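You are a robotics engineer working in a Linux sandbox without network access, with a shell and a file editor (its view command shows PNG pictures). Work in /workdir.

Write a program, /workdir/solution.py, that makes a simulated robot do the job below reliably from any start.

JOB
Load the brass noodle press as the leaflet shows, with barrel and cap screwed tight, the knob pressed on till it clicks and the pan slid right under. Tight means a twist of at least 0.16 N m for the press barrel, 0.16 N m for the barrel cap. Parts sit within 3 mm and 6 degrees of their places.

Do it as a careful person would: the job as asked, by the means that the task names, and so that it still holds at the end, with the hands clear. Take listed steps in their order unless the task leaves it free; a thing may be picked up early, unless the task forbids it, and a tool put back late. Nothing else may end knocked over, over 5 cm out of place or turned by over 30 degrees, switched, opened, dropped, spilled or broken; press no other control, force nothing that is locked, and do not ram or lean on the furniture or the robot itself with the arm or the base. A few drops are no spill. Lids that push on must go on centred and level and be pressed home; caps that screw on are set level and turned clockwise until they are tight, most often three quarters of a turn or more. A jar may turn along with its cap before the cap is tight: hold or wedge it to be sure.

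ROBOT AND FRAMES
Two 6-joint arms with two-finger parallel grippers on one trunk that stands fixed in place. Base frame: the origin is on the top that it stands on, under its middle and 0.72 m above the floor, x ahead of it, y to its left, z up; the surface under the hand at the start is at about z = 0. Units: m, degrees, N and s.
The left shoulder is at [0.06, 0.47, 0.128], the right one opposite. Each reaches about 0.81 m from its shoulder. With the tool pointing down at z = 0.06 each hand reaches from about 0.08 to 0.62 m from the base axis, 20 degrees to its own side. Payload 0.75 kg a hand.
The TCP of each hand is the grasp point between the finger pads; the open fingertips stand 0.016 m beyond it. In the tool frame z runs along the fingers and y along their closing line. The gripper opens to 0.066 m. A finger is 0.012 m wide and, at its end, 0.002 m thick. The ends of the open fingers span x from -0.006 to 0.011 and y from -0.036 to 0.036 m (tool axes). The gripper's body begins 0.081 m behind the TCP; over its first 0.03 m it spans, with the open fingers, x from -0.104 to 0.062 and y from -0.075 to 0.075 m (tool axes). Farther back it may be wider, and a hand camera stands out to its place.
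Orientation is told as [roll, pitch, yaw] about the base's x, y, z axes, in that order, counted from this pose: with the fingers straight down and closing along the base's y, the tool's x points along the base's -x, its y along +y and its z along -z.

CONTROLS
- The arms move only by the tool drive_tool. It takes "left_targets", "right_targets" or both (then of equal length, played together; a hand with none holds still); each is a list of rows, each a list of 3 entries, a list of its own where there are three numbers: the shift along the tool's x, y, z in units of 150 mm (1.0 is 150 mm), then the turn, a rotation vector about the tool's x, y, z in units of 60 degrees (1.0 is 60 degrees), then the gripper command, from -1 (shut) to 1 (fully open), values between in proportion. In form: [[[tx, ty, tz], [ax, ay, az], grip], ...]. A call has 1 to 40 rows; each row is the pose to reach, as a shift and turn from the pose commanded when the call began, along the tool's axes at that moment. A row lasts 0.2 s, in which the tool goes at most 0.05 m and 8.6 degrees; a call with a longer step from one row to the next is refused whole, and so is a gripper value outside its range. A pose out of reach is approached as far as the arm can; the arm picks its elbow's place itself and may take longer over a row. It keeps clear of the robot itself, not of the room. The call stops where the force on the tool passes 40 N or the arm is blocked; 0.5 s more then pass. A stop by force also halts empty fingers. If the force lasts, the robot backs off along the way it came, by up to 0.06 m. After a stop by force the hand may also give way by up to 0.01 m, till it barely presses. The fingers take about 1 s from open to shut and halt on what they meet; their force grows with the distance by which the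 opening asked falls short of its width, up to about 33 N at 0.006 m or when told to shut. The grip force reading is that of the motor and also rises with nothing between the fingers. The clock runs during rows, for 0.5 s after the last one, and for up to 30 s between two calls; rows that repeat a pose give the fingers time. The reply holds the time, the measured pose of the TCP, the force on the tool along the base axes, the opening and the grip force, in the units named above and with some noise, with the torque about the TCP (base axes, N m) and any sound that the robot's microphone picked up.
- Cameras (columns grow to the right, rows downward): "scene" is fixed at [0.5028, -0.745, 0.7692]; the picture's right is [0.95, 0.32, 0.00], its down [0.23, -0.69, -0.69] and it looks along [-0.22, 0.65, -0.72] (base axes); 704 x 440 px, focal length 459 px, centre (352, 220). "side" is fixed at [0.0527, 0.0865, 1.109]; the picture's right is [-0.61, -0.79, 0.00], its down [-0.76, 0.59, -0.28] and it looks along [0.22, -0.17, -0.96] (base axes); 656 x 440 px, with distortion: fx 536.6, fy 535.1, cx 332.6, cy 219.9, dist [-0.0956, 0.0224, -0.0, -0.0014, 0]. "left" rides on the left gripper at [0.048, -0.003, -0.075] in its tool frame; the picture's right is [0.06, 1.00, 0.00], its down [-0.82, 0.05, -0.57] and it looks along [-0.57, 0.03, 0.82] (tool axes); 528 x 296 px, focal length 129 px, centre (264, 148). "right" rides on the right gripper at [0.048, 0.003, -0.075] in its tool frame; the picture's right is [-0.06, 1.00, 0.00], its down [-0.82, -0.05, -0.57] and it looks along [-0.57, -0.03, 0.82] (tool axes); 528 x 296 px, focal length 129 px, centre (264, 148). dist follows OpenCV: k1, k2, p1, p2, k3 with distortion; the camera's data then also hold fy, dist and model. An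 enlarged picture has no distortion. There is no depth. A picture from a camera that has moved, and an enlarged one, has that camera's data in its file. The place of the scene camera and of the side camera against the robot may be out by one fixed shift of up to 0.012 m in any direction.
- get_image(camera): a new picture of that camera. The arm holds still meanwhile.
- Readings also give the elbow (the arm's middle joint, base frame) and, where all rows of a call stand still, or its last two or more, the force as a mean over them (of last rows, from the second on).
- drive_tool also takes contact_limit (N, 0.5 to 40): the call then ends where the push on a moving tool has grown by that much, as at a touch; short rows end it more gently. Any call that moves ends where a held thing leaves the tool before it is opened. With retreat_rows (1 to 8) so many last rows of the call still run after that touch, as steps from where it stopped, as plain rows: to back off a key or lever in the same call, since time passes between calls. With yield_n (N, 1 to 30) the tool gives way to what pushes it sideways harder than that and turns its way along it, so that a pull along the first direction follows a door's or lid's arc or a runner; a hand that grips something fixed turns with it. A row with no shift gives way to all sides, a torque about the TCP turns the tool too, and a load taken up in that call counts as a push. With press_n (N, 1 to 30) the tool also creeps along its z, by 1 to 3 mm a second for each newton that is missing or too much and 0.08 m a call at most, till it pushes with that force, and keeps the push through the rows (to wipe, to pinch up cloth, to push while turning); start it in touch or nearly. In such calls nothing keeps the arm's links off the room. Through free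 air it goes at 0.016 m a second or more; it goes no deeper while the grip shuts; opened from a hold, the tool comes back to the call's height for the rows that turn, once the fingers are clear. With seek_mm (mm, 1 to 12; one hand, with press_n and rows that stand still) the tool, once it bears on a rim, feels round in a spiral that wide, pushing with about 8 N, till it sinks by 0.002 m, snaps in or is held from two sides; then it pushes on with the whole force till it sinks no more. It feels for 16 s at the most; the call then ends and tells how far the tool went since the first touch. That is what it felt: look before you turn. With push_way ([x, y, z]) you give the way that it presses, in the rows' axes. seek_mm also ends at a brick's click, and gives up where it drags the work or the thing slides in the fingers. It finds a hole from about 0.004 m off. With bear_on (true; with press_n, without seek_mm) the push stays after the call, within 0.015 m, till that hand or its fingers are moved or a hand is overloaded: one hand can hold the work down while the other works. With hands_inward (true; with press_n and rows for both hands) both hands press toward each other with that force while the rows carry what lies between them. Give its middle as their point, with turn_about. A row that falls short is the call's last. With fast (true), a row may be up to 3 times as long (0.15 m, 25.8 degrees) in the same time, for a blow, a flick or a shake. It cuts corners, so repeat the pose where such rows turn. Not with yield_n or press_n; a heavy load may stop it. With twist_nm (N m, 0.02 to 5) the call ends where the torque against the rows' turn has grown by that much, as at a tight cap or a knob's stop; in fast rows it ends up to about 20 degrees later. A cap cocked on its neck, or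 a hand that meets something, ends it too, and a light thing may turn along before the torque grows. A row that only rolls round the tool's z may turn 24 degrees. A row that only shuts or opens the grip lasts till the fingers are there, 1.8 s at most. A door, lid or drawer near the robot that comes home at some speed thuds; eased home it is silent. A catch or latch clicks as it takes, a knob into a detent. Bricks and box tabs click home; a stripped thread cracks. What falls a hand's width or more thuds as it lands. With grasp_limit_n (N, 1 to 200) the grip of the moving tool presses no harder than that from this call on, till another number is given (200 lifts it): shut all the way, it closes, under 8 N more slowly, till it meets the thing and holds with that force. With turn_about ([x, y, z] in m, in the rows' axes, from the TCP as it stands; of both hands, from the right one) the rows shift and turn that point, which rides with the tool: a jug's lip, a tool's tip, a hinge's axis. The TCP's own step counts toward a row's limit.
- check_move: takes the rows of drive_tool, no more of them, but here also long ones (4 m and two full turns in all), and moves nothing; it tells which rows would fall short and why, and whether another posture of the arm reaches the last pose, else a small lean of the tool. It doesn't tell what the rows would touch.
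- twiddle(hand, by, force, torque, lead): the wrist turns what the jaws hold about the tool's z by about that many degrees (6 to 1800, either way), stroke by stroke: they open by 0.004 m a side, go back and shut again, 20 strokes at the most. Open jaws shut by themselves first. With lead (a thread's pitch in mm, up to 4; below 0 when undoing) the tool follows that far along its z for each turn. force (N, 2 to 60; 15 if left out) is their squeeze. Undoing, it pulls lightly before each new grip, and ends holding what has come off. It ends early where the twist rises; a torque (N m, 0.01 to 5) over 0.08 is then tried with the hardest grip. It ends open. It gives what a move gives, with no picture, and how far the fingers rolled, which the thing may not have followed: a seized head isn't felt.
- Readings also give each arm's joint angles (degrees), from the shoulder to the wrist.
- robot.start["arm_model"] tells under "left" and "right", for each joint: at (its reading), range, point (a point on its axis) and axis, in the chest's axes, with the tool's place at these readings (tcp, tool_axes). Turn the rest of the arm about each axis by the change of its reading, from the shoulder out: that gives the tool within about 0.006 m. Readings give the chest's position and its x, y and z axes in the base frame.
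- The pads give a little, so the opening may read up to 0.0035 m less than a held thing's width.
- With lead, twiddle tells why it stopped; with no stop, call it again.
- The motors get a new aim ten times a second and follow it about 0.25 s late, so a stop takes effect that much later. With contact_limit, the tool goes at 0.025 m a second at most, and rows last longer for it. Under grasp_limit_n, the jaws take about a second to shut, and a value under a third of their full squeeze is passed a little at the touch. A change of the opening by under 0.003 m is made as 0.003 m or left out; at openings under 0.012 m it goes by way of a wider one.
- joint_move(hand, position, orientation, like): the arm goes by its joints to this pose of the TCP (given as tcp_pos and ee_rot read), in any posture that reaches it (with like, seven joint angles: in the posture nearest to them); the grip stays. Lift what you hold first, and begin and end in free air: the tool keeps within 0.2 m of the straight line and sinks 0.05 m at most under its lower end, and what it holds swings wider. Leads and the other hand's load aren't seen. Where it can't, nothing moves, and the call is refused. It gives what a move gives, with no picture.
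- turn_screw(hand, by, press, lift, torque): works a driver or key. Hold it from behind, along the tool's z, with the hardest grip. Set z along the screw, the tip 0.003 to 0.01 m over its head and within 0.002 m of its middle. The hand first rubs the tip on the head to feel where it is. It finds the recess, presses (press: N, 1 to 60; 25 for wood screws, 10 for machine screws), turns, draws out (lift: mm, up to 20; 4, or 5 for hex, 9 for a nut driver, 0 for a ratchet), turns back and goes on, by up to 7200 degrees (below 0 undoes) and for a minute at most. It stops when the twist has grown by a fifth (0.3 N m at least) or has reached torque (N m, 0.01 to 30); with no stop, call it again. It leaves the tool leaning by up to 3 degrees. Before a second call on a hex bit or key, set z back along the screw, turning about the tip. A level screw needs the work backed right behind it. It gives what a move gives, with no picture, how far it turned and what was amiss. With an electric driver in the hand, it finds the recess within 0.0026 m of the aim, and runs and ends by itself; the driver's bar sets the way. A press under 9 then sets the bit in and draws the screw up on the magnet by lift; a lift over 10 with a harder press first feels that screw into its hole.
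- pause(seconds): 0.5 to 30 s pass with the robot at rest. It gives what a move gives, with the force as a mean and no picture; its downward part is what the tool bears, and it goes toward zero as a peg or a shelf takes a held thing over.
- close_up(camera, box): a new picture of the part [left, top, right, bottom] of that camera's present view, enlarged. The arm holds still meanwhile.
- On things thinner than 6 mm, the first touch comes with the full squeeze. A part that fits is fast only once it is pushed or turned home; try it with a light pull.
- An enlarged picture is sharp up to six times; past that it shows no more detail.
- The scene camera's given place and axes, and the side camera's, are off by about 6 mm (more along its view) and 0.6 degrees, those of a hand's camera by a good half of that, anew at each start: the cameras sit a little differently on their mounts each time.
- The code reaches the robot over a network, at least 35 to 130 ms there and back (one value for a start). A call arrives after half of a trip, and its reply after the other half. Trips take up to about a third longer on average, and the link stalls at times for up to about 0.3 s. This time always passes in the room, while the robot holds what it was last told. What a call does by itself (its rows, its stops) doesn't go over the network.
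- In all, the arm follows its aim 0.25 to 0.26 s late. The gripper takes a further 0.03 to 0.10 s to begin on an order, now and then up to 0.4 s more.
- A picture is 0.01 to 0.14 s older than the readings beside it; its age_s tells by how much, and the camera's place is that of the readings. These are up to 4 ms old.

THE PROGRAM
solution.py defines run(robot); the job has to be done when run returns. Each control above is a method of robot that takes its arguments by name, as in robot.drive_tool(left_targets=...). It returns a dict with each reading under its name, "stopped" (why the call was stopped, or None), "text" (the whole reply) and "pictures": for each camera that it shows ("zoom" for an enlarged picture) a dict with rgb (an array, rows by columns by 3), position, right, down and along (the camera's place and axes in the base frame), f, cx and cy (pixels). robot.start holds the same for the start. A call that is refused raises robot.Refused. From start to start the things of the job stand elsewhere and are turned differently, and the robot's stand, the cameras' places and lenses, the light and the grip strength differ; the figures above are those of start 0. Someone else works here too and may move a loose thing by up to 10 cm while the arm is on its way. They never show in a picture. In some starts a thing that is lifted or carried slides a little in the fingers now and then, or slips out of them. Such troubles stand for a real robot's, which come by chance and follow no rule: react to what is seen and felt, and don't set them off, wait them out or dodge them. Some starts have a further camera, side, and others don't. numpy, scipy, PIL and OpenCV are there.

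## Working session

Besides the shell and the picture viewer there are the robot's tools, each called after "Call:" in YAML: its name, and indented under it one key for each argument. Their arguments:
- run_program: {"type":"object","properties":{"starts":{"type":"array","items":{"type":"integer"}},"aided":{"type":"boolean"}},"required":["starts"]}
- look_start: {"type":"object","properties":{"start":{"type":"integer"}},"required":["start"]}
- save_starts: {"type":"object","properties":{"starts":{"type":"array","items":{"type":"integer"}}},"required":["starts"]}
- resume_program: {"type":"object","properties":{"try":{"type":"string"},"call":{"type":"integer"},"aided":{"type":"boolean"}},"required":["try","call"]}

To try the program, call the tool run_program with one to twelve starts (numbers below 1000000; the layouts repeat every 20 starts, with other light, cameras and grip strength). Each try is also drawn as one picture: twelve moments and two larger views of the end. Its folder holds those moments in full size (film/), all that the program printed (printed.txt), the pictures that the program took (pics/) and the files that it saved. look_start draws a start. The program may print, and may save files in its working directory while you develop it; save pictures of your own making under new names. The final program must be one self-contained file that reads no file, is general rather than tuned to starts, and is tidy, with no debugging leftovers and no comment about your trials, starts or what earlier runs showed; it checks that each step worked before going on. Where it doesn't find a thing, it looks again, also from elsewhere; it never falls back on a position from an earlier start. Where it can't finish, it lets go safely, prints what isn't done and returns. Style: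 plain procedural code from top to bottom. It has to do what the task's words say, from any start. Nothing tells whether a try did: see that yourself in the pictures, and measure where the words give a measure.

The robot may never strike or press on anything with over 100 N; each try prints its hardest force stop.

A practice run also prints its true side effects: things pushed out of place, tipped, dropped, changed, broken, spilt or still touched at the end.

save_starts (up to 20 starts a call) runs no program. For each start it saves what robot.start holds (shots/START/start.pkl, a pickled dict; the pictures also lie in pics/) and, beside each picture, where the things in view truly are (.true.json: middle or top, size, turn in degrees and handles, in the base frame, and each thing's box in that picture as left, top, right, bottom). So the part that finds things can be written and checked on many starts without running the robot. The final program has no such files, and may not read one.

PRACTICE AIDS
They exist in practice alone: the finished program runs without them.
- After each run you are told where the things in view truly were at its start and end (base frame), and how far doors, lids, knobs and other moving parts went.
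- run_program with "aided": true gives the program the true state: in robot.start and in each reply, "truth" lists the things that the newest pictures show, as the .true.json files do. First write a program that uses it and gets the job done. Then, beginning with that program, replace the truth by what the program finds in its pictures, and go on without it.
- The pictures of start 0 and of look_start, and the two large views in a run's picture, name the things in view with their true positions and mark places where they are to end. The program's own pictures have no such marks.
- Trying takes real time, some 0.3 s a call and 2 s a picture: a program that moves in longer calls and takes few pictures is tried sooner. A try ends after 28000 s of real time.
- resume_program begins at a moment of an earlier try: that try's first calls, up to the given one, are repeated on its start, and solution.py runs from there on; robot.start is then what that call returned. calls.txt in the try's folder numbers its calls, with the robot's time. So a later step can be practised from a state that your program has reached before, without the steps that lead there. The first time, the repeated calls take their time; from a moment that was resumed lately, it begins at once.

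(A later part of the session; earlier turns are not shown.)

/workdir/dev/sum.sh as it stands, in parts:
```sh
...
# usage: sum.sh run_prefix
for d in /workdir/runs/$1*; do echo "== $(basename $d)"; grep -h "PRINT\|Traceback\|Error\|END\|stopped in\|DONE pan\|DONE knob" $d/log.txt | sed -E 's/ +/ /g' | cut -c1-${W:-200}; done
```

```bash
cd /workdir; for s in 402 404 405 407 409 411 413 416 418 419 420 423; do echo "== $s"; grep -E "SWUNG|FAKE|LOOSENED|LAY|REFUSED|PRINT.*(piston|barrel)|AIM piston" runs/083_start$s/log.txt | sed -E 's/ +/ /g; s/0\.([0-9])/.\1/g' | cut -c1-215 | head -14; done
```

```text
== 402
[188 225s] FAKE SWING barrel -20
[190 233s] SWUNG barrel False by 0 lean 1 [.12 .15 .11 .19 .31 .32 .35 .66 .65 .64 .65 .59 .57 .2 .19] truth ([.325, .004, .198], 20, 12.0)
[358 387s] LAY [.25 .19 .02] -52.5
[383 442s] SWUNG piston False by 0 lean 100 [.2 .16 .24 .18 .24 .31 .52 .49 .4 .4 .51 .26 .23 .23 .17] truth ([.226, .162, .06], 101, -72.0)
[415 484s] PRINT Setback: the fingers do not get round the piston.
[469 576s] LOOSENED piston
[471 581s] SWUNG piston False by 0 lean 1 [.49 .51 .53 .4 .4 .36 .38 .39 .37 .39 .41 .42 .45 .37 .28] truth ([.329, -.034, .264], 97, -25.0)
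[476 586s] AIM piston views 3 est [ .09 3.22 23.25] 1.1 true [ -2. -34. 262.] 97 rod 
[481 589s] AIM piston views 3 est [ -1.74 .03 215.18] 2.2 true [ -1. -37. 253.] 98 rod 
[499 602s] AIM piston views 3 est [ 1.07 1.89 184.83] 1.0 true [ -0. -36. 223.] 97 rod 
[505 608s] PRINT Setback: the piston does not seem to sit in its place.
[572 717s] SWUNG piston False by 0 lean 0 [.62 .59 .58 .46 .39 .36 .36 .78 .56 .44 .33 .31 .25 .31 .34] truth ([.327, .003, .233], 1, 11.0)
[577 722s] AIM piston views 4 est [ -3.23 4.04 234.35] 1.3 true [ -3. 4. 234.] 1 rod 
[584 727s] AIM piston views 4 est [ -.18 -.79 219.69] .4 true [ -0. -1. 219.] 0 rod 
== 404
[191 239s] FAKE SWING barrel 33
[193 245s] SWUNG barrel True by -32 lean 32 [.33 .22 .67 .66 .68 .66 .32 .27 .12 .1 .11 .07 .06 .09 .1 ] truth ([.38, -.044, .201], 33, 103.0)
[195 251s] SWUNG barrel False by -0 lean 1 [.18 .26 .28 .29 .28 .66 .65 .65 .66 .4 .19 .1 .09 .09 .13] truth ([.383, -.051, .195], 2, 74.0)
[374 425s] LAY [ .05 -.21 .02] 59.99999999999999
[400 487s] SWUNG piston False by -0 lean 100 [.35 .27 .33 .34 .38 .4 .47 .91 .91 .38 .35 .33 .35 .32 .13] truth ([.076, -.181, .063], 100, -54.0)
[441 534s] LOOSENED piston
[443 540s] SWUNG piston False by -0 lean 1 [.34 .33 .16 .16 .18 .17 .17 .15 .19 .31 .24 .18 .26 .29 .28] truth ([.39, -.021, .268], 110, -35.0)
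[448 546s] AIM piston views 4 est [ -.65 -.27 228.31] 1.0 true [ 11. 29. 266.] 110 rod 
[457 553s] AIM piston views 4 est [ -.65 -.33 219.25] .1 true [ 9. 29. 259.] 111 rod 
[475 566s] AIM piston views 4 est [ 1.03 -.77 182.9 ] 1.1 true [ 10. 28. 224.] 112 rod 
[481 573s] PRINT Setback: the piston does not seem to sit in its place.
[508 623s] PRINT Setback: the piston is not where it was.
[553 702s] PRINT Setback: no hand can take the piston from where it is.
[593 803s] PRINT Setback: no hand can take the piston from where it is.
== 405
[198 241s] FAKE SWING barrel 30
[198 241s] PRINT Setback: the left hand has no grip for the barrel.
[203 249s] SWUNG barrel True by -36 lean 59 [.27 .38 .79 .79 .8 .82 .4 .33 .3 .16 .11 .13 .04 .06 .07] truth ([.139, .084, .062], 58, 18.0)
[205 254s] SWUNG barrel False by 0 lean 94 [.12 .14 .19 .31 .28 .31 .77 .76 .78 .77 .32 .29 .25 .15 .09] truth ([.141, .085, .074], 93, 79.0)
[264 335s] SWUNG barrel False by 0 lean 1 [.26 .27 .22 .18 .22 .68 .63 .6 .63 .41 .28 .14 .1 .15 .17] truth ([.332, .003, .197], 1, 45.0)
[450 514s] LAY [ .16 -.3 .02] 75.0
[475 570s] SWUNG piston False by -0 lean 101 [.31 .3 .34 .36 .37 .51 .93 .93 .93 .56 .46 .37 .25 .21 .15] truth ([.199, -.296, .064], 101, -10.0)
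[513 610s] LOOSENED piston
[515 616s] SWUNG piston False by 0 lean 1 [.38 .34 .45 .38 .39 .34 .44 .49 .44 .37 .43 .47 .31 .41 .15] truth ([.358, .002, .271], 108, -109.0)
[520 621s] AIM piston views 4 est [ -2.66 -.57 23.18] 7.4 true [ 31. -1. 271.] 109 rod 
[536 634s] AIM piston views 4 est [ -.96 -.17 22.5 ] 1.2 true [ 34. 1. 258.] 102 rod 
[554 647s] AIM piston views 4 est [ 1.68 -.31 177.54] 4.2 true [ 36. 0. 219.] 100 rod 
[560 653s] PRINT Setback: the piston does not seem to sit in its place.
[603 717s] PRINT Setback: the fingers missed the piston.
== 407
[196 240s] FAKE SWING barrel 17
[198 247s] SWUNG barrel True by -16 lean 17 [.29 .26 .21 .62 .7 .73 .76 .35 .33 .15 .14 .17 .18 .13 .13] truth ([.332, -.049, .197], 17, 76.0)
[201 265s] SWUNG barrel False by 0 lean 1 [.27 .31 .37 .3 .22 .76 .76 .74 .71 .34 .19 .18 .09 .17 .18] truth ([.328, -.051, .196], 2, 167.0)
[371 434s] LAY [.15 .13 .02] 59.99999999999999
[395 487s] SWUNG piston False by -0 lean 100 [.32 .33 .38 .39 .43 .47 .46 .92 .92 .49 .38 .33 .36 .31 .17] truth ([.117, .163, .058], 100, -91.0)
[427 533s] PRINT Setback: the fingers do not get round the piston.
[478 631s] LOOSENED piston
[480 638s] SWUNG piston False by -0 lean 1 [.46 .45 .24 .37 .34 .43 .41 .29 .31 .38 .33 .34 .37 .41 .45] truth ([.352, -.068, .267], 116, 103.0)
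[485 644s] AIM piston views 4 est [ .98 1.86 228.72] .7 true [ 22. -19. 268.] 116 rod 
[490 647s] AIM piston views 4 est [ .26 1.65 219.66] .6 true [ 21. -19. 258.] 116 rod 
[510 662s] AIM piston views 3 est [ 4.1 2.42 176.97] 1.5 true [ 23. -17. 219.] 116 rod 
[516 668s] PRINT Setback: the piston does not seem to sit in its place.
[559 728s] PRINT Setback: no hand can take the piston from where it is.
[579 776s] PRINT Setback: no hand can take the piston from where it is.
== 409
[188 235s] FAKE SWING barrel -31
[190 243s] SWUNG barrel False by 0 lean 1 [.14 .11 .11 .13 .2 .31 .33 .6 .62 .65 .66 .62 .28 .24 .23] truth ([.328, -.041, .198], 24, 119.0)
[366 414s] LAY [ .1 -.16 .02] -52.5
[392 468s] SWUNG piston False by 0 lean 100 [.4 .4 .41 .34 .37 .36 .6 .7 .53 .55 .5 .16 .18 .11 .1 ] truth ([.132, -.161, .061], 101, 25.0)
[404 490s] PRINT Setback: the right hand has no grip for the piston.
[458 583s] LOOSENED piston
[460 589s] SWUNG piston False by 0 lean 1 [.44 .4 .16 .2 .2 .17 .17 .17 .18 .32 .22 .25 .26 .26 .27] truth ([.338, -.022, .272], 115, 143.0)
[465 595s] AIM piston views 4 est [ -.32 -.81 228.91] 1.1 true [ 8. 27. 270.] 115 rod 
[473 600s] AIM piston views 4 est [ -.56 -.36 22.6 ] .4 true [ 6. 28. 264.] 116 rod 
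[490 613s] AIM piston views 4 est [ -.41 -2.34 183.44] .5 true [ 7. 27. 227.] 116 rod 
[496 619s] PRINT Setback: the piston does not seem to sit in its place.
[531 671s] PRINT Setback: the fingers missed the piston.
[543 695s] PRINT Setback: the piston is not where it was.
[557 725s] PRINT Setback: the piston is not where it was.
== 411
[196 274s] SWUNG barrel False by -0 lean 95 [.2 .25 .4 .39 .37 .39 .74 .74 .74 .13 .21 .15 .03 .05 .05] truth ([.134, .081, .071], 94, 57.0)
[234 320s] FAKE SWING barrel -23
[236 326s] SWUNG barrel True by 23 lean 24 [.15 .13 .12 .13 .29 .28 .29 .54 .73 .73 .74 .73 .34 .29 .16] truth ([.325, -.044, .195], 23, 124.0)
[238 331s] SWUNG barrel False by -0 lean 1 [.12 .12 .24 .27 .26 .81 .79 .78 .76 .77 .33 .32 .18 .16 .1 ] truth ([.331, -.05, .191], 1, 144.0)
[410 496s] LAY [.25 .15 .02] -52.5
[437 562s] SWUNG piston False by -0 lean 100 [.25 .23 .22 .24 .44 .45 .74 .67 .68 .48 .52 .3 .2 .2 .13] truth ([.218, .124, .06], 97, 117.0)
[450 590s] PRINT Setback: the piston is not where it was.
[504 685s] LOOSENED piston
[506 690s] SWUNG piston False by -0 lean 1 [.49 .46 .32 .45 .41 .34 .34 .37 .3 .39 .36 .28 .36 .35 .47] truth ([.331, -.085, .278], 119, 25.0)
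[511 695s] AIM piston views 4 est [ 1.65 1.38 227.31] .9 true [ 1. -35. 276.] 119 rod 
[518 700s] AIM piston views 4 est [ -1.03 -.12 219.63] .2 true [ -2. -37. 269.] 115 rod 
[540 716s] AIM piston views 4 est [ -1.12 .64 184.15] 1.1 true [ -1. -36. 233.] 115 rod 
[546 722s] PRINT Setback: the piston does not seem to sit in its place.
[616 843s] SWUNG piston False by -0 lean 0 [.49 .53 .44 .54 .53 .54 .66 .92 .64 .63 .62 .64 .42 .26 .22] truth ([.332, -.052, .235], 1, 161.0)
== 413
[188 230s] FAKE SWING barrel -26
[190 234s] SWUNG barrel False by 0 lean 1 [.14 .15 .16 .25 .22 .23 .27 .64 .63 .65 .65 .63 .63 .19 .14] truth ([.373, -.046, .195], 27, 119.0)
[355 394s] LAY [.14 .04 .02] -59.99999999999999
[380 451s] SWUNG piston False by 0 lean 100 [.39 .31 .41 .28 .29 .32 .82 .84 .8 .45 .5 .52 .18 .17 .07] truth ([.168, .043, .063], 102, 92.0)
[420 498s] LOOSENED piston
[422 504s] SWUNG piston True by 33 lean 32 [.29 .33 .37 .36 .45 .33 .47 .44 .44 .4 .83 .81 .28 .22 .49] truth ([.399, -.061, .224], 32, 47.0)
[422 504s] PRINT Setback: the left hand has no grip for the piston.
[427 515s] SWUNG piston False by 0 lean 0 [.19 .13 .15 .18 .21 .31 .39 .76 .36 .34 .32 .21 .22 .23 .12] truth ([.169, .042, .091], 1, 119.0)
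[485 609s] SWUNG piston False by 0 lean 0 [.53 .47 .47 .17 .27 .34 .78 .78 .58 .52 .38 .36 .32 .31 .31] truth ([.383, -.051, .233], 1, 95.0)
[490 615s] AIM piston views 4 est [ 3.01 -.1 235.3 ] .8 true [ 3. 0. 233.] 0 rod 
[499 621s] AIM piston views 4 est [ 1.22 -.55 218.84] 1.3 true [ 1. -1. 218.] 1 rod 
[518 635s] AIM piston views 4 est [ .18 -.09 183.97] .8 true [ 0. 0. 182.] 1 rod 
== 416
[185 226s] FAKE SWING barrel -16
[186 230s] PRINT Setback: the barrel slipped out of the fingers.
[213 272s] PRINT Setback: the barrel is not where it was.
[265 356s] SWUNG barrel False by -0 lean 95 [.2 .21 .23 .3 .32 .46 .79 .8 .76 .45 .08 .04 .07 .07 .03] truth ([.138, .2, .076], 95, 179.0)
[305 404s] PRINT Setback: the barrel slipped out of the fingers.
[356 468s] SWUNG barrel False by 0 lean 1 [.11 .13 .24 .27 .27 .74 .73 .73 .68 .33 .31 .26 .19 .12 .11] truth ([.331, .103, .192], 6, -15.0)
[529 635s] LAY [ .14 -.14 .02] 59.99999999999999
[555 697s] SWUNG piston False by -0 lean 101 [.48 .52 .44 .44 .4 .51 .52 .85 .42 .38 .37 .38 .32 .41 .31] truth ([.106, -.144, .061], 99, 9.0)
[593 745s] FAKE SWING piston -34
[593 745s] PRINT Setback: the right hand has no grip for the piston.
[598 761s] SWUNG piston True by 33 lean 33 [.44 .47 .47 .33 .28 .32 .34 .42 .39 .56 .91 .91 .48 .4 .41] truth ([.118, .099, .097], 32, -15.0)
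[600 766s] SWUNG piston False by 0 lean 1 [.33 .36 .35 .39 .42 .41 .89 .89 .89 .9 .4 .42 .37 .26 .15] truth ([.117, .117, .09], 0, 28.0)
[655 860s] SWUNG piston False by 0 lean 0 [.32 .32 .31 .52 .39 .4 .43 .94 .7 .54 .39 .31 .3 .31 .32] truth ([.331, .097, .234], 1, 47.0)
[660 866s] AIM piston views 3 est [ 1.58 -3.89 234.54] 1.1 true [ 1. -4. 234.] 1 rod 
== 418
[193 238s] FAKE SWING barrel 35
[195 247s] SWUNG barrel True by -34 lean 34 [.2 .23 .64 .64 .64 .46 .44 .18 .14 .14 .12 .08 .08 .06 .09] truth ([.329, .008, .199], 34, 91.0)
[198 259s] SWUNG barrel False by -0 lean 1 [.24 .17 .14 .17 .26 .44 .7 .7 .72 .4 .35 .1 .12 .11 .11] truth ([.327, -.003, .196], 1, -178.0)
[368 428s] LAY [.17 .17 .02] -67.5
[393 485s] SWUNG piston False by 0 lean 101 [.22 .22 .17 .2 .26 .34 .47 .61 .64 .56 .51 .39 .41 .26 .22] truth ([.139, .146, .067], 103, 12.0)
[431 531s] PRINT Setback: the fingers do not get round the piston.
[483 622s] FAKE SWING piston -27
[483 622s] PRINT Setback: the right hand has no grip for the piston.
[488 631s] SWUNG piston True by 22 lean 78 [.69 .79 .65 .76 .57 .63 .51 .58 .61 .86 .59 .62 .67 .69 .6 ] truth ([.148, .061, .051], 75, 42.0)
[490 634s] SWUNG piston False by -0 lean 100 [.41 .51 .52 .5 .57 .57 .63 .64 .77 .76 .65 .54 .39 .28 .26] truth ([.145, .06, .063], 96, 116.0)
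[545 724s] PRINT Setback: the fingers do not get round the piston.
[591 805s] PRINT Setback: the fingers do not get round the piston.
[644 898s] SWUNG piston False by 0 lean 101 [.42 .34 .49 .46 .44 .46 .71 .73 .71 .4 .26 .08 .19 .16 .33] truth ([.142, .14, .065], 98, 41.0)
[684 950s] SWUNG piston False by -0 lean 1 [.51 .56 .58 .44 .55 .54 .57 .86 .54 .54 .43 .28 .41 .35 .35] truth ([.329, -.001, .229], 0, -19.0)
== 419
[188 223s] FAKE SWING barrel 32
[189 229s] PRINT Setback: the barrel slipped out of the fingers.
[240 292s] SWUNG barrel False by 0 lean 1 [.16 .13 .13 .22 .4 .4 .83 .79 .81 .33 .42 .4 .37 .3 .17] truth ([.332, .002, .194], 0, 67.0)
[409 444s] LAY [.16 .2 .02] -59.99999999999999
[435 505s] SWUNG piston False by 0 lean 100 [.52 .56 .62 .58 .57 .43 .72 .69 .58 .61 .58 .48 .34 .22 .24] truth ([.157, .16, .063], 99, 169.0)
[449 528s] PRINT Setback: the piston is not where it was.
[502 611s] LOOSENED piston
[504 617s] SWUNG piston True by -51 lean 50 [.51 .4 .87 .45 .37 .46 .41 .3 .31 .38 .44 .39 .32 .34 .38] truth ([.352, -.013, .235], 53, -1.0)
[504 617s] PRINT Setback: the left hand has no grip for the piston.
[509 628s] SWUNG piston False by -0 lean 0 [.31 .59 .46 .55 .55 .24 .39 .92 .92 .34 .27 .26 .24 .26 .26] truth ([.137, .085, .084], 2, -63.0)
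[565 716s] SWUNG piston False by 0 lean 0 [.61 .54 .31 .29 .38 .4 .89 .78 .59 .53 .47 .4 .35 .36 .31] truth ([.334, .0, .235], 1, -86.0)
[570 720s] AIM piston views 4 est [ 3.85 1.6 236.58] .9 true [ 4. 1. 235.] 1 rod 
[577 725s] AIM piston views 4 est [ -1.78 -1.47 218.74] .3 true [ -2. -2. 218.] 0 rod 
[595 737s] AIM piston views 4 est [ -.74 -.16 183.28] 1.2 true [ -1. 0. 182.] 1 rod 
== 420
[187 240s] FAKE SWING barrel 32
[189 245s] SWUNG barrel True by -31 lean 32 [.22 .23 .73 .74 .75 .77 .31 .16 .17 .23 .12 .08 .06 .06 .07] truth ([.37, .05, .198], 32, 178.0)
[191 250s] SWUNG barrel False by 0 lean 1 [.29 .26 .34 .27 .22 .67 .77 .8 .82 .48 .17 .12 .1 .12 .11] truth ([.38, .053, .198], 1, -167.0)
[359 420s] LAY [.07 .17 .02] -52.5
[385 474s] SWUNG piston False by -0 lean 100 [.29 .19 .26 .38 .46 .47 .78 .81 .56 .51 .55 .17 .16 .13 .07] truth ([.096, .143, .066], 102, -153.0)
[427 524s] LOOSENED piston
[429 530s] SWUNG piston False by 0 lean 1 [.3 .33 .4 .42 .38 .42 .43 .32 .34 .43 .31 .4 .4 .38 .41] truth ([.405, .037, .27], 116, -127.0)
[434 536s] AIM piston views 4 est [ 4.22 1.44 232.11] .9 true [ 25. -12. 268.] 116 rod 
[444 544s] AIM piston views 4 est [ -.17 -.08 22.74] .9 true [ 20. -13. 259.] 117 rod 
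[461 557s] AIM piston views 4 est [ -.91 1.16 182.34] 1.1 true [ 20. -14. 221.] 116 rod 
[467 563s] PRINT Setback: the piston does not seem to sit in its place.
[506 622s] PRINT Setback: the fingers missed the piston.
[540 670s] PRINT Setback: the fingers missed the piston.
[575 724s] PRINT Setback: the fingers missed the piston.
== 423
[191 236s] FAKE SWING barrel -35
[193 243s] SWUNG barrel True by 33 lean 34 [.15 .15 .15 .13 .15 .25 .23 .22 .7 .75 .74 .73 .73 .34 .25] truth ([.32, .109, .195], 35, 12.0)
[195 248s] SWUNG barrel False by -0 lean 1 [.08 .14 .28 .35 .3 .77 .8 .79 .75 .76 .27 .28 .27 .18 .1 ] truth ([.331, .101, .193], 1, 105.0)
[363 409s] LAY [.18 .02 .02] 75.0
[367 439s] REFUSED drive_tool {'right_targets': [[[-.00815192521576987, -.019836179630309907, .04921699596618608], [.026990828768099846, -.1720215035500157, -.07225033806676505], .20606060606060606]]} ['take', 'reac
[417 528s] LOOSENED piston
[419 532s] SWUNG piston False by 0 lean 0 [.44 .41 .35 .4 .38 .47 .49 .9 .62 .58 .49 .49 .37 .38 .37] truth ([.33, .103, .225], 1, -9.0)
[424 538s] AIM piston views 4 est [ .19 3.51 225.68] .9 true [ -0. 4. 224.] 1 rod 
[432 543s] AIM piston views 4 est [ -.17 -.01 218.41] .4 true [ -0. 0. 218.] 1 rod 
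[453 560s] AIM piston views 4 est [ .19 .21 183.76] .9 true [ -0. 0. 183.] 1 rod 
```

```bash
cd /workdir; ls; ls src dev | head -100; cat build.sh; wc -l src/*; diff -r src dev/src_079
```

```text
__pycache__
build.sh
dev
pics
runs
shots
solution.py
src
src_bak1
src_bak2
start0
dev:
__pycache__
a.png
an1.py
an10.py
an11.py
an2.py
an3.py
an4.py
an5.py
an6.py
an7.py
an8.py
an9.py
b.png
capdata.pkl
capdata.py
cases.pkl
cases2.pkl
data.py
data2.py
dbg.py
drop.py
e1.py
e2.py
e3.py
e4.py
e5.py
e6.py
e7.py
e8.py
ed.py
exp1.py
exp10.py
exp11.py
exp12.py
exp13.py
exp14.py
exp15.py
exp16.py
exp2.py
exp3.py
exp4.py
exp5.py
exp6.py
exp7.py
exp8.py
exp9.py
f0.txt
f1.txt
halfside.py
hooks.py
k0.txt
k1.txt
k2.txt
kin.py
kin0.py
layouts.pkl
lg.sh
load.py
loaddata.pkl
loaddata.py
m1.py
m2.py
m3.py
mont.py
noside.py
o0.png
o1.png
o2.png
o3.png
o4.png
pics.py
probe.py
probe_stop.py
r.py
r2.py
r3.py
replay.py
scene0.png
scene12.png
scene18.png
scene6.png
sheet.py
solution_055.py
solution_079.py
src_050
src_053
src_055
src_076
src_079
sum.sh
survey0.py
swing.py
t1.py
t10.py
t11.py
t12.out
t12.py
t13.py
#!/bin/bash
# usage: build.sh            final program
#        build.sh dev/x.py   with development hooks
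cd /workdir
if [ $# -eq 0 ]; then cat src/*.py > solution.py; else cat src/*.py dev/hooks.py "$@" > solution.py; fi
python3 -m py_compile solution.py && python3 -m pyflakes solution.py 2>/dev/null | head
   100 src/1_geom.py
   132 src/2_shapes.py
   306 src/3_vision.py
   252 src/4_arm.py
   162 src/5_room.py
   206 src/6_look.py
   239 src/7_find.py
   321 src/8_handle.py
   452 src/9_job.py
  2170 total
diff -r src/8_handle.py dev/src_079/8_handle.py
237,250d236
< def has_swung(world, arm):
<     """Tells whether a long part has swung round between the pads. If so, it measures how the part sits now."""
<     name, pose = arm["held"]
<     swung = shift(*PAD) @ turn(Y, np.arange(-70, 71, 10) * DEG) @ shift(*-PAD) @ pose
<     view = look(world, arm, corners(name, true_tool(arm) @ swung).reshape(-1, 3))
<     tool, others, spread = view["tool"], bodies(world, [name]), [0.006, 0.002, 0.006, 0.03, 0.12, 0.06]
<     fits = [fit([view], SHAPES[name], tool @ guess, spread, 0.009, others, tool @ shift(*PAD)) for guess in swung]
<     best = max(fits, key=lambda found: found["score"])
<     if best["score"] < max(fits[len(fits) // 2]["score"] + 0.2, 0.6):
<         return False
<     arm["held"] = name, inv(tool) @ best["pose"]
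<     return True
< 
< 
253,258c239
<     name = arm["held"][0]
<     for _ in range(3):
<         travel(world, arm, way[-1] @ best_grip(world, arm, name, way, holds(arm)))
<         if name not in ("barrel", "piston") or not has_swung(world, arm):
<             return
<     raise Setback(f"the {name} keeps swinging round in the fingers")
---
>     travel(world, arm, way[-1] @ best_grip(world, arm, arm["held"][0], way, holds(arm)))
289d269
<     relax(arm)
```

```bash
cd /workdir; cp dev/solution_079.py solution.py; cat src/8_handle.py
```

```text
# ---------------------------------------------------------------- planning grips

# For each part: height of the pads on its axis, its width there, and the grip's force.
GRIPS = {"die cup": (0.016, 0.038, 200), "dough": (0.034, 0.03, 3), "barrel": (0.055, 0.0458, 200),
         "piston": (0.072, 0.0098, 200), "cap": (0.012, 0.0556, 200), "knob": (0.022, 0.042, 200),
         "pan": (0.026, 0.014, 200)}
TILTS = np.arange(-142.5, 143, 7.5) * DEG
# The leans at which a part is put down. From its rim the cap would fall on its back, so it is set down half tipped.
REST_LEANS = dict(LEANS, cap=(0, 75, 180))


def grips(name):
    """Tool poses in a part's frame, by kind and spin. The spins of one kind hold a round part alike."""
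    height = GRIPS[name][0]
    if name == "pan":
        tilts, flips = np.arange(-22.5, 61, 7.5) * DEG, turn(Z, np.array([0, np.pi]))[:, None]
        return (hand_pose(-0.065, 0, height, 0, tilts) @ flips @ shift(*-PAD)).reshape(-1, 1, 4, 4)
    heights = np.where((abs(TILTS) > 91 * DEG) & (name in HOLES), 2 * middle_of(name)[Z] - height, height)
    return hand_pose(0, 0, heights[:, None], SPINS[None], TILTS[:, None]) @ shift(*-PAD)


def open_width(name):
    return min(GRIPS[name][1] + (0.02 if name == "pan" else 0.03), OPEN)


def effort(world, arm, name, poses, choices):
    """How awkward each of the grips is for taking a part through the poses; inf where it cannot."""
    tools = np.array([pose @ choices for pose in poses])
    joints = joints_for(arm, tools)
    room, tilt = slack(arm, joints).min(0), lean_of(tools[0] @ DOWN)
    good = (room > 1 * DEG) & (np.abs(np.diff(joints, axis=0)).max((0, -1)) < 60 * DEG) & (tilt < 80 * DEG)
    gaps = np.zeros(room.shape)
    if good.any():
        gaps[good] = clearance(world, arm, joints[:, good].reshape(-1, 6), hand_balls(open_width(name)),
                               [name]).reshape(len(tools), -1).min(0)
    cost = (ramp(room, 15 * DEG, 0) ** 2 + 2 * ramp(joints[..., 2].min(0), 70 * DEG, 17 * DEG) ** 2
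            + 2 * ramp(gaps, 0.025, 0) ** 2 + tilt ** 2 + 3 * abs(tools[0, ..., Z, Y])
            + 0.1 * abs(joints[0, ..., 3]) + 0.1 * abs(joints[0, ..., 5]))
    for tool in world["shunned"]:
        apart = inv(tool) @ tools[0]
        angle = np.arccos(np.clip((np.trace(apart, axis1=-2, axis2=-1) - 2) / 2, -1, 1))
        cost += 1.5 * ramp(norm(apart[..., :3, 3]), 0.05, 0.03) * ramp(angle, 55 * DEG, 20 * DEG)
    return np.where(good & (gaps > 0.002), cost, np.inf)


def best_grip(world, arm, name, poses, choices):
    costs = effort(world, arm, name, poses, choices)
    if not np.isfinite(costs.min()):
        raise Setback(f"the {arm['hand']} hand has no grip for the {name}")
    grip = choices[np.unravel_index(np.argmin(costs), costs.shape)]
    world["last_grip"] = [poses[0] @ grip]
    return grip


def lifting(pose):
    return [pose, raised(pose, 0.05)]


def efforts(world, name, poses):
    """The least effort for each arm and kind of grip."""
    return np.array([effort(world, arm, name, poses, grips(name)).min(1) for arm in world["arms"].values()])


def rest_places(world, name, lean):
    """Poses on the table with room for a part and a hand, the handiest first."""
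    spots = np.stack(np.meshgrid(np.arange(0.08, 0.46, 0.02), np.arange(-0.4, 0.41, 0.02), [0.0]), -1).reshape(-1, 3)
    others = obstacles(world, [name])
    gaps = np.min([distance_to(spots, *thing) for thing in others], 0)
    chosen = []
    for k in np.argsort(0.15 * abs(spots[:, Y]) + 0.1 * abs(spots[:, X] - 0.22) - np.minimum(gaps, 0.11)):
        if gaps[k] > 0.04 and all(norm(spots[k] - spot) > 0.08 for spot in chosen):
            chosen.append(spots[k])
    headings = range(0, 360, 45 if lean or name == "pan" else 360)
    places = [at_rest(name, spot, lean, heading * DEG) for spot in chosen[:7] for heading in headings]
    points = skin(name, 0.012)
    return [place for place in places if least_gap(apply(place, points), others) > 0.02]


def plan(world, name, way):
    """Chooses arm and kind of grip to take a part along a way.

    Where no single grip does that well, it also gives a place to put the part down in between.
    """
    pose = world["things"][name]
    first, last = efforts(world, name, lifting(pose)), efforts(world, name, way)
    costs, rest = first + last, None
    least, floor = costs.min(), first.min() + last.min()
    for lean in (0, *[lean for lean in REST_LEANS[name] if abs(lean - 90) < 30 and lean_of(pose) > 45 * DEG]):
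        for place in rest_places(world, name, lean) if least > floor + 3 else ():
            between = efforts(world, name, lifting(place))
            total = (first + between).min() + (between + last).min() + 1
            if total < least:
                least, costs, rest = total, first + between, place
    if not np.isfinite(least):
        raise Setback(f"no hand can take the {name} from where it is")
    which, kind = np.unravel_index(np.argmin(costs), costs.shape)
    return list(world["arms"].values())[which], kind, rest


# ---------------------------------------------------------------- taking and leaving

def fit_askew(view, name, pose, others):
    """The best fit of a part that lies near a pose, but with one side up on another thing."""
    middle = shift(*apply(pose, middle_of(name)))
    tips = raised(middle, 0.008) @ turn(Z, SPINS[::6]) @ turn(Y, 18 * DEG) @ turn(Z, -SPINS[::6]) @ inv(middle)
    guesses = [*tips @ pose, *tips @ end_for_end(name, pose)] if name in HOLES else tips @ pose
    return max((fit([view], SHAPES[name], guess, [0.01, 0.01, 0.006, 0.2, 0.2, 0.15], 0.006, others)
                for guess in guesses), key=lambda f: f["score"])


def refit(world, arm, name, reach):
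    """Looks at a part and corrects its pose, which may be off by reach. Returns the view."""
    body, guesses, others = SHAPES[name], [world["things"][name]], bodies(world, [name])
    view = look(world, arm, corners(name, guesses[0], 1.5 * reach))
    if reach > 0.005 and name != "pan":
        guesses.append(slide(view, body, guesses[0], reach, open_part(view, bodies(world, [name, "saucer"])))[0])
    spread = [reach, reach, 0.001, 0.008, 0.008, 0.15]
    found = max((fit([view], body, pose, spread, 0.5 * reach, others) for pose in guesses), key=lambda f: f["score"])
    if found["score"] < 0.65:
        wider = fit([view], body, found["pose"], [0.01, 0.01, *spread[2:]], 0.008, others)
        found = wider if wider["score"] > found["score"] + 0.1 else found
    if found["score"] < 0.65 and least_gap(apply(found["pose"], skin(name, 0.012)), obstacles(world, [name])) < 0.01:
        askew = fit_askew(view, name, found["pose"], others)
        found = askew if askew["score"] > max(found["score"] + 0.15, 0.7) else found
    if found["score"] < 0.4:
        raise Setback(f"the {name} is not where it was")
    world["things"][name] = found["pose"]
    return view


def load_shape(arm):
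    """The held part's body. The dough is as thin as the fingers have squeezed it."""
    name, pose = arm["held"]
    thin = min(arm["opening"] / GRIPS[name][1], 1) if name == "dough" else 1
    return moved(SHAPES[name], inv(pose) @ np.diag([1, thin, 1, 1]) @ pose)


def fit_load(world, arm, views, tool):
    """Measures how the held part sits in the fingers. Where the views do not show it, the last measure stands."""
    name, pose = arm["held"]
    body, others, best = load_shape(arm), bodies(world, [name]), dict(score=0.0)
    for size in (1, 3):
        if best["score"] < 0.6:
            spread = [0.002 * size, 0.001, 0.002 * size, 0.012, 0.04 * size, 0.02]
            found = fit(views, body, tool @ pose, spread, 0.003 * size, others, tool @ shift(*PAD))
            best = found if found["score"] > best["score"] + 0.05 else best
    if best["score"] > 0.35:
        arm["held"] = name, inv(tool) @ best["pose"]


def see_load(world, arm):
    """Looks at the held part and measures how it sits. Returns the view."""
    name, pose = arm["held"]
    view = look(world, arm, corners(name, true_tool(arm) @ pose, 0.008))
    fit_load(world, arm, [view], view["tool"])
    return view


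def reach_round(world, arm, name, grip):
    """Brings the open fingers down on both sides of a part, looking at it on the way."""
    things = world["things"]
    tool = things[name] @ grip
    above = corners(name, things[name])[:, Z].max() - apply(tool, PAD)[Z] + 0.02
    arm["asked"] = open_width(name)
    travel(world, arm, raised(tool, above + 0.015))
    for height, reach in [(above, 0.005), (0.008, 0.004)]:
        refit(world, arm, name, reach)
        creep(arm, raised(things[name] @ grip, height), PAD, step=0.004, give=0.012)
    refit(world, arm, name, 0.003)
    if creep(arm, things[name] @ grip, PAD) > (0.011 if name == "pan" else 0.003):
        raise Setback(f"the fingers do not get round the {name}")


def grasp(world, arm, name):
    """Shuts the fingers on a part and checks its width."""
    _, width, force = GRIPS[name]
    pose = inv(true_tool(arm)) @ world["things"][name]
    set_grip(arm, 0, force)
    if not width - (0.009 if name == "dough" else 0.005) < arm["opening"] < width + 0.003:
        raise Setback(f"the fingers missed the {name}")
    gripped = [-0.065 * (name == "pan"), 0, GRIPS[name][0]]
    arm["held"], arm["gripped"] = (name, shift(0, -apply(pose, gripped)[Y], 0) @ pose), arm["opening"]
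    del world["things"][name]


def lift(world, arm):
    """Lifts the held part straight up until it is clear of everything."""
    name, pose = arm["held"]
    points = apply(true_tool(arm) @ pose, skin(name, 0.012))
    for height in (0.04, 0.06, 0.08):
        if least_gap(points + [0, 0, height], obstacles(world)) > 0.007:
            break
    go_straight(arm, raised(true_tool(arm), height), 0.01)


def take(world, arm, name, kind):
    """Grips a part and lifts it. Tells whether it did so and the part lay the way that it was thought to."""
    things, choices = world["things"], grips(name)[kind]
    axis, tool = things[name][:3, Z], things[name] @ best_grip(world, arm, name, lifting(things[name]), choices)
    bearing = np.arctan2(*(tool[:3, 3] - arm["shoulder"])[[Y, X]])
    heading = (heading_of(tool @ DOWN) - bearing + np.pi) % (2 * np.pi) - np.pi
    arm["asked"] = OPEN
    travel(world, arm, viewpoint(world, arm, apply(things[name], middle_of(name)), 0.22, heading, lean_of(tool @ DOWN)))
    view = refit(world, arm, name, 0.02)
    things[name] = right_way_round([view], name, things[name])
    if things[name][:3, Z] @ axis < np.cos(15 * DEG):
        return False
    reach_round(world, arm, name, best_grip(world, arm, name, lifting(things[name]), choices))
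    grasp(world, arm, name)
    lift(world, arm)
    view = see_load(world, arm)
    pose = right_way_round([view], name, view["tool"] @ arm["held"][1])
    arm["held"] = name, inv(view["tool"]) @ pose
    return pose[:3, Z] @ axis > 0


def release(world, arm):
    name, pose = arm["held"]
    world["things"][name], arm["held"] = true_tool(arm) @ pose, None
    set_grip(arm, open_width(name))


def let_go(world, arm):
    """Opens the fingers and lifts them off the part."""
    release(world, arm)
    go_straight(arm, raised(true_tool(arm), 0.035), 0.01)


def holds(arm):
    """The tool's poses in the held part's frame; a round part may be spun."""
    name, pose = arm["held"]
    return turn(Z, np.zeros(1) if name == "pan" else SPINS) @ inv(pose)


def has_swung(world, arm):
    """Tells whether a long part has swung round between the pads. If so, it measures how the part sits now."""
    name, pose = arm["held"]
    swung = shift(*PAD) @ turn(Y, np.arange(-70, 71, 10) * DEG) @ shift(*-PAD) @ pose
    view = look(world, arm, corners(name, true_tool(arm) @ swung).reshape(-1, 3))
    tool, others, spread = view["tool"], bodies(world, [name]), [0.006, 0.002, 0.006, 0.03, 0.12, 0.06]
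    fits = [fit([view], SHAPES[name], tool @ guess, spread, 0.009, others, tool @ shift(*PAD)) for guess in swung]
    best = max(fits, key=lambda found: found["score"])
    if best["score"] < max(fits[len(fits) // 2]["score"] + 0.2, 0.6):
        return False
    arm["held"] = name, inv(tool) @ best["pose"]
    return True


def carry(world, arm, way):
    """Brings the held part to the last pose of a way, spun so that the arm can go the rest of it."""
    name = arm["held"][0]
    for _ in range(3):
        travel(world, arm, way[-1] @ best_grip(world, arm, name, way, holds(arm)))
        if name not in ("barrel", "piston") or not has_swung(world, arm):
            return
    raise Setback(f"the {name} keeps swinging round in the fingers")


def tool_for(arm, pose, tool):
    """The tool pose that gives the held part a pose, a round part spun as it is at the given tool pose."""
    name, held = arm["held"]
    return pose @ turn(Z, 0 if name == "pan" else heading_of(levelled(inv(pose) @ tool @ held))) @ inv(held)


def tip_over(world, arm):
    """Lets the cap, held with its rim on the table, pivot between loose fingers and come down on its open end."""
    tool, pose = true_tool(arm), true_tool(arm) @ arm["held"][1]
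    radius, heading = GRIPS["cap"][1] / 2, np.arctan2(pose[Y, Z], pose[X, Z])
    edge = shift(*pose[:2, 3], 0) @ turn(Z, heading) @ shift(radius * pose[Z, Z], 0, 0)
    tips = edge @ turn(Y, -np.r_[10 * DEG, 20 * DEG, 30 * DEG, lean_of(pose)]) @ inv(edge)
    moves = apply(tips[:3], [apply(tool, PAD)])[:, 0] - apply(tool, PAD)
    set_grip(arm, 0, 2)
    follow(arm, joints_for(arm, raised(shift(*moves.T) @ tool, -0.002)), 0.005, free=False)
    let_go(world, arm)
    world["things"]["cap"] = at_rest("cap", apply(tips[-1] @ pose, middle_of("cap")), 0)


def put_down(world, arm, place):
    name = arm["held"][0]
    carry(world, arm, lifting(place))
    see_load(world, arm)
    goal = tool_for(arm, place, true_tool(arm))
    go_straight(arm, raised(goal, 0.012), 0.01)
    creep(arm, raised(goal, -0.001 if name == "dough" else -0.005), PAD)
    if name == "cap" and abs(place[Z, Z]) < 0.5:
        return tip_over(world, arm)
    relax(arm)
    let_go(world, arm)
    pose = world["things"][name]
    world["things"][name] = raised(pose, place[Z, 3] - pose[Z, 3])


def fetch(world, name, way):
    """Gets a part into a hand that can take it along the way, and brings it to the way's last pose."""
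    for _ in range(6):
        for arm in world["arms"].values():
            if arm["held"] and np.isfinite(effort(world, arm, name, way, holds(arm)).min()):
                carry(world, arm, way)
                return arm
            if arm["held"]:
                put_aside(world, arm)
        park_both(world)
        if name == "dough":
            ends = [world["things"][name], end_for_end(name, world["things"][name])]
            world["things"][name] = min(ends, key=lambda end: (efforts(world, name, lifting(end))
                                                               + efforts(world, name, way)).min() + lean_of(end))
        arm, kind, rest = plan(world, name, way)
        if take(world, arm, name, kind) and rest is not None:
            put_down(world, arm, rest)
    raise Setback(f"no grip brings the {name} to the press")


def put_aside(world, arm):
    """Puts the held part down on a free spot of the table."""
    name = arm["held"][0]
    for place in [place for lean in REST_LEANS[name] for place in rest_places(world, name, lean)]:
        if np.isfinite(effort(world, arm, name, lifting(place), holds(arm)).min()):
            return put_down(world, arm, place)
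    raise Setback(f"there is no place to put the {name} down")
```

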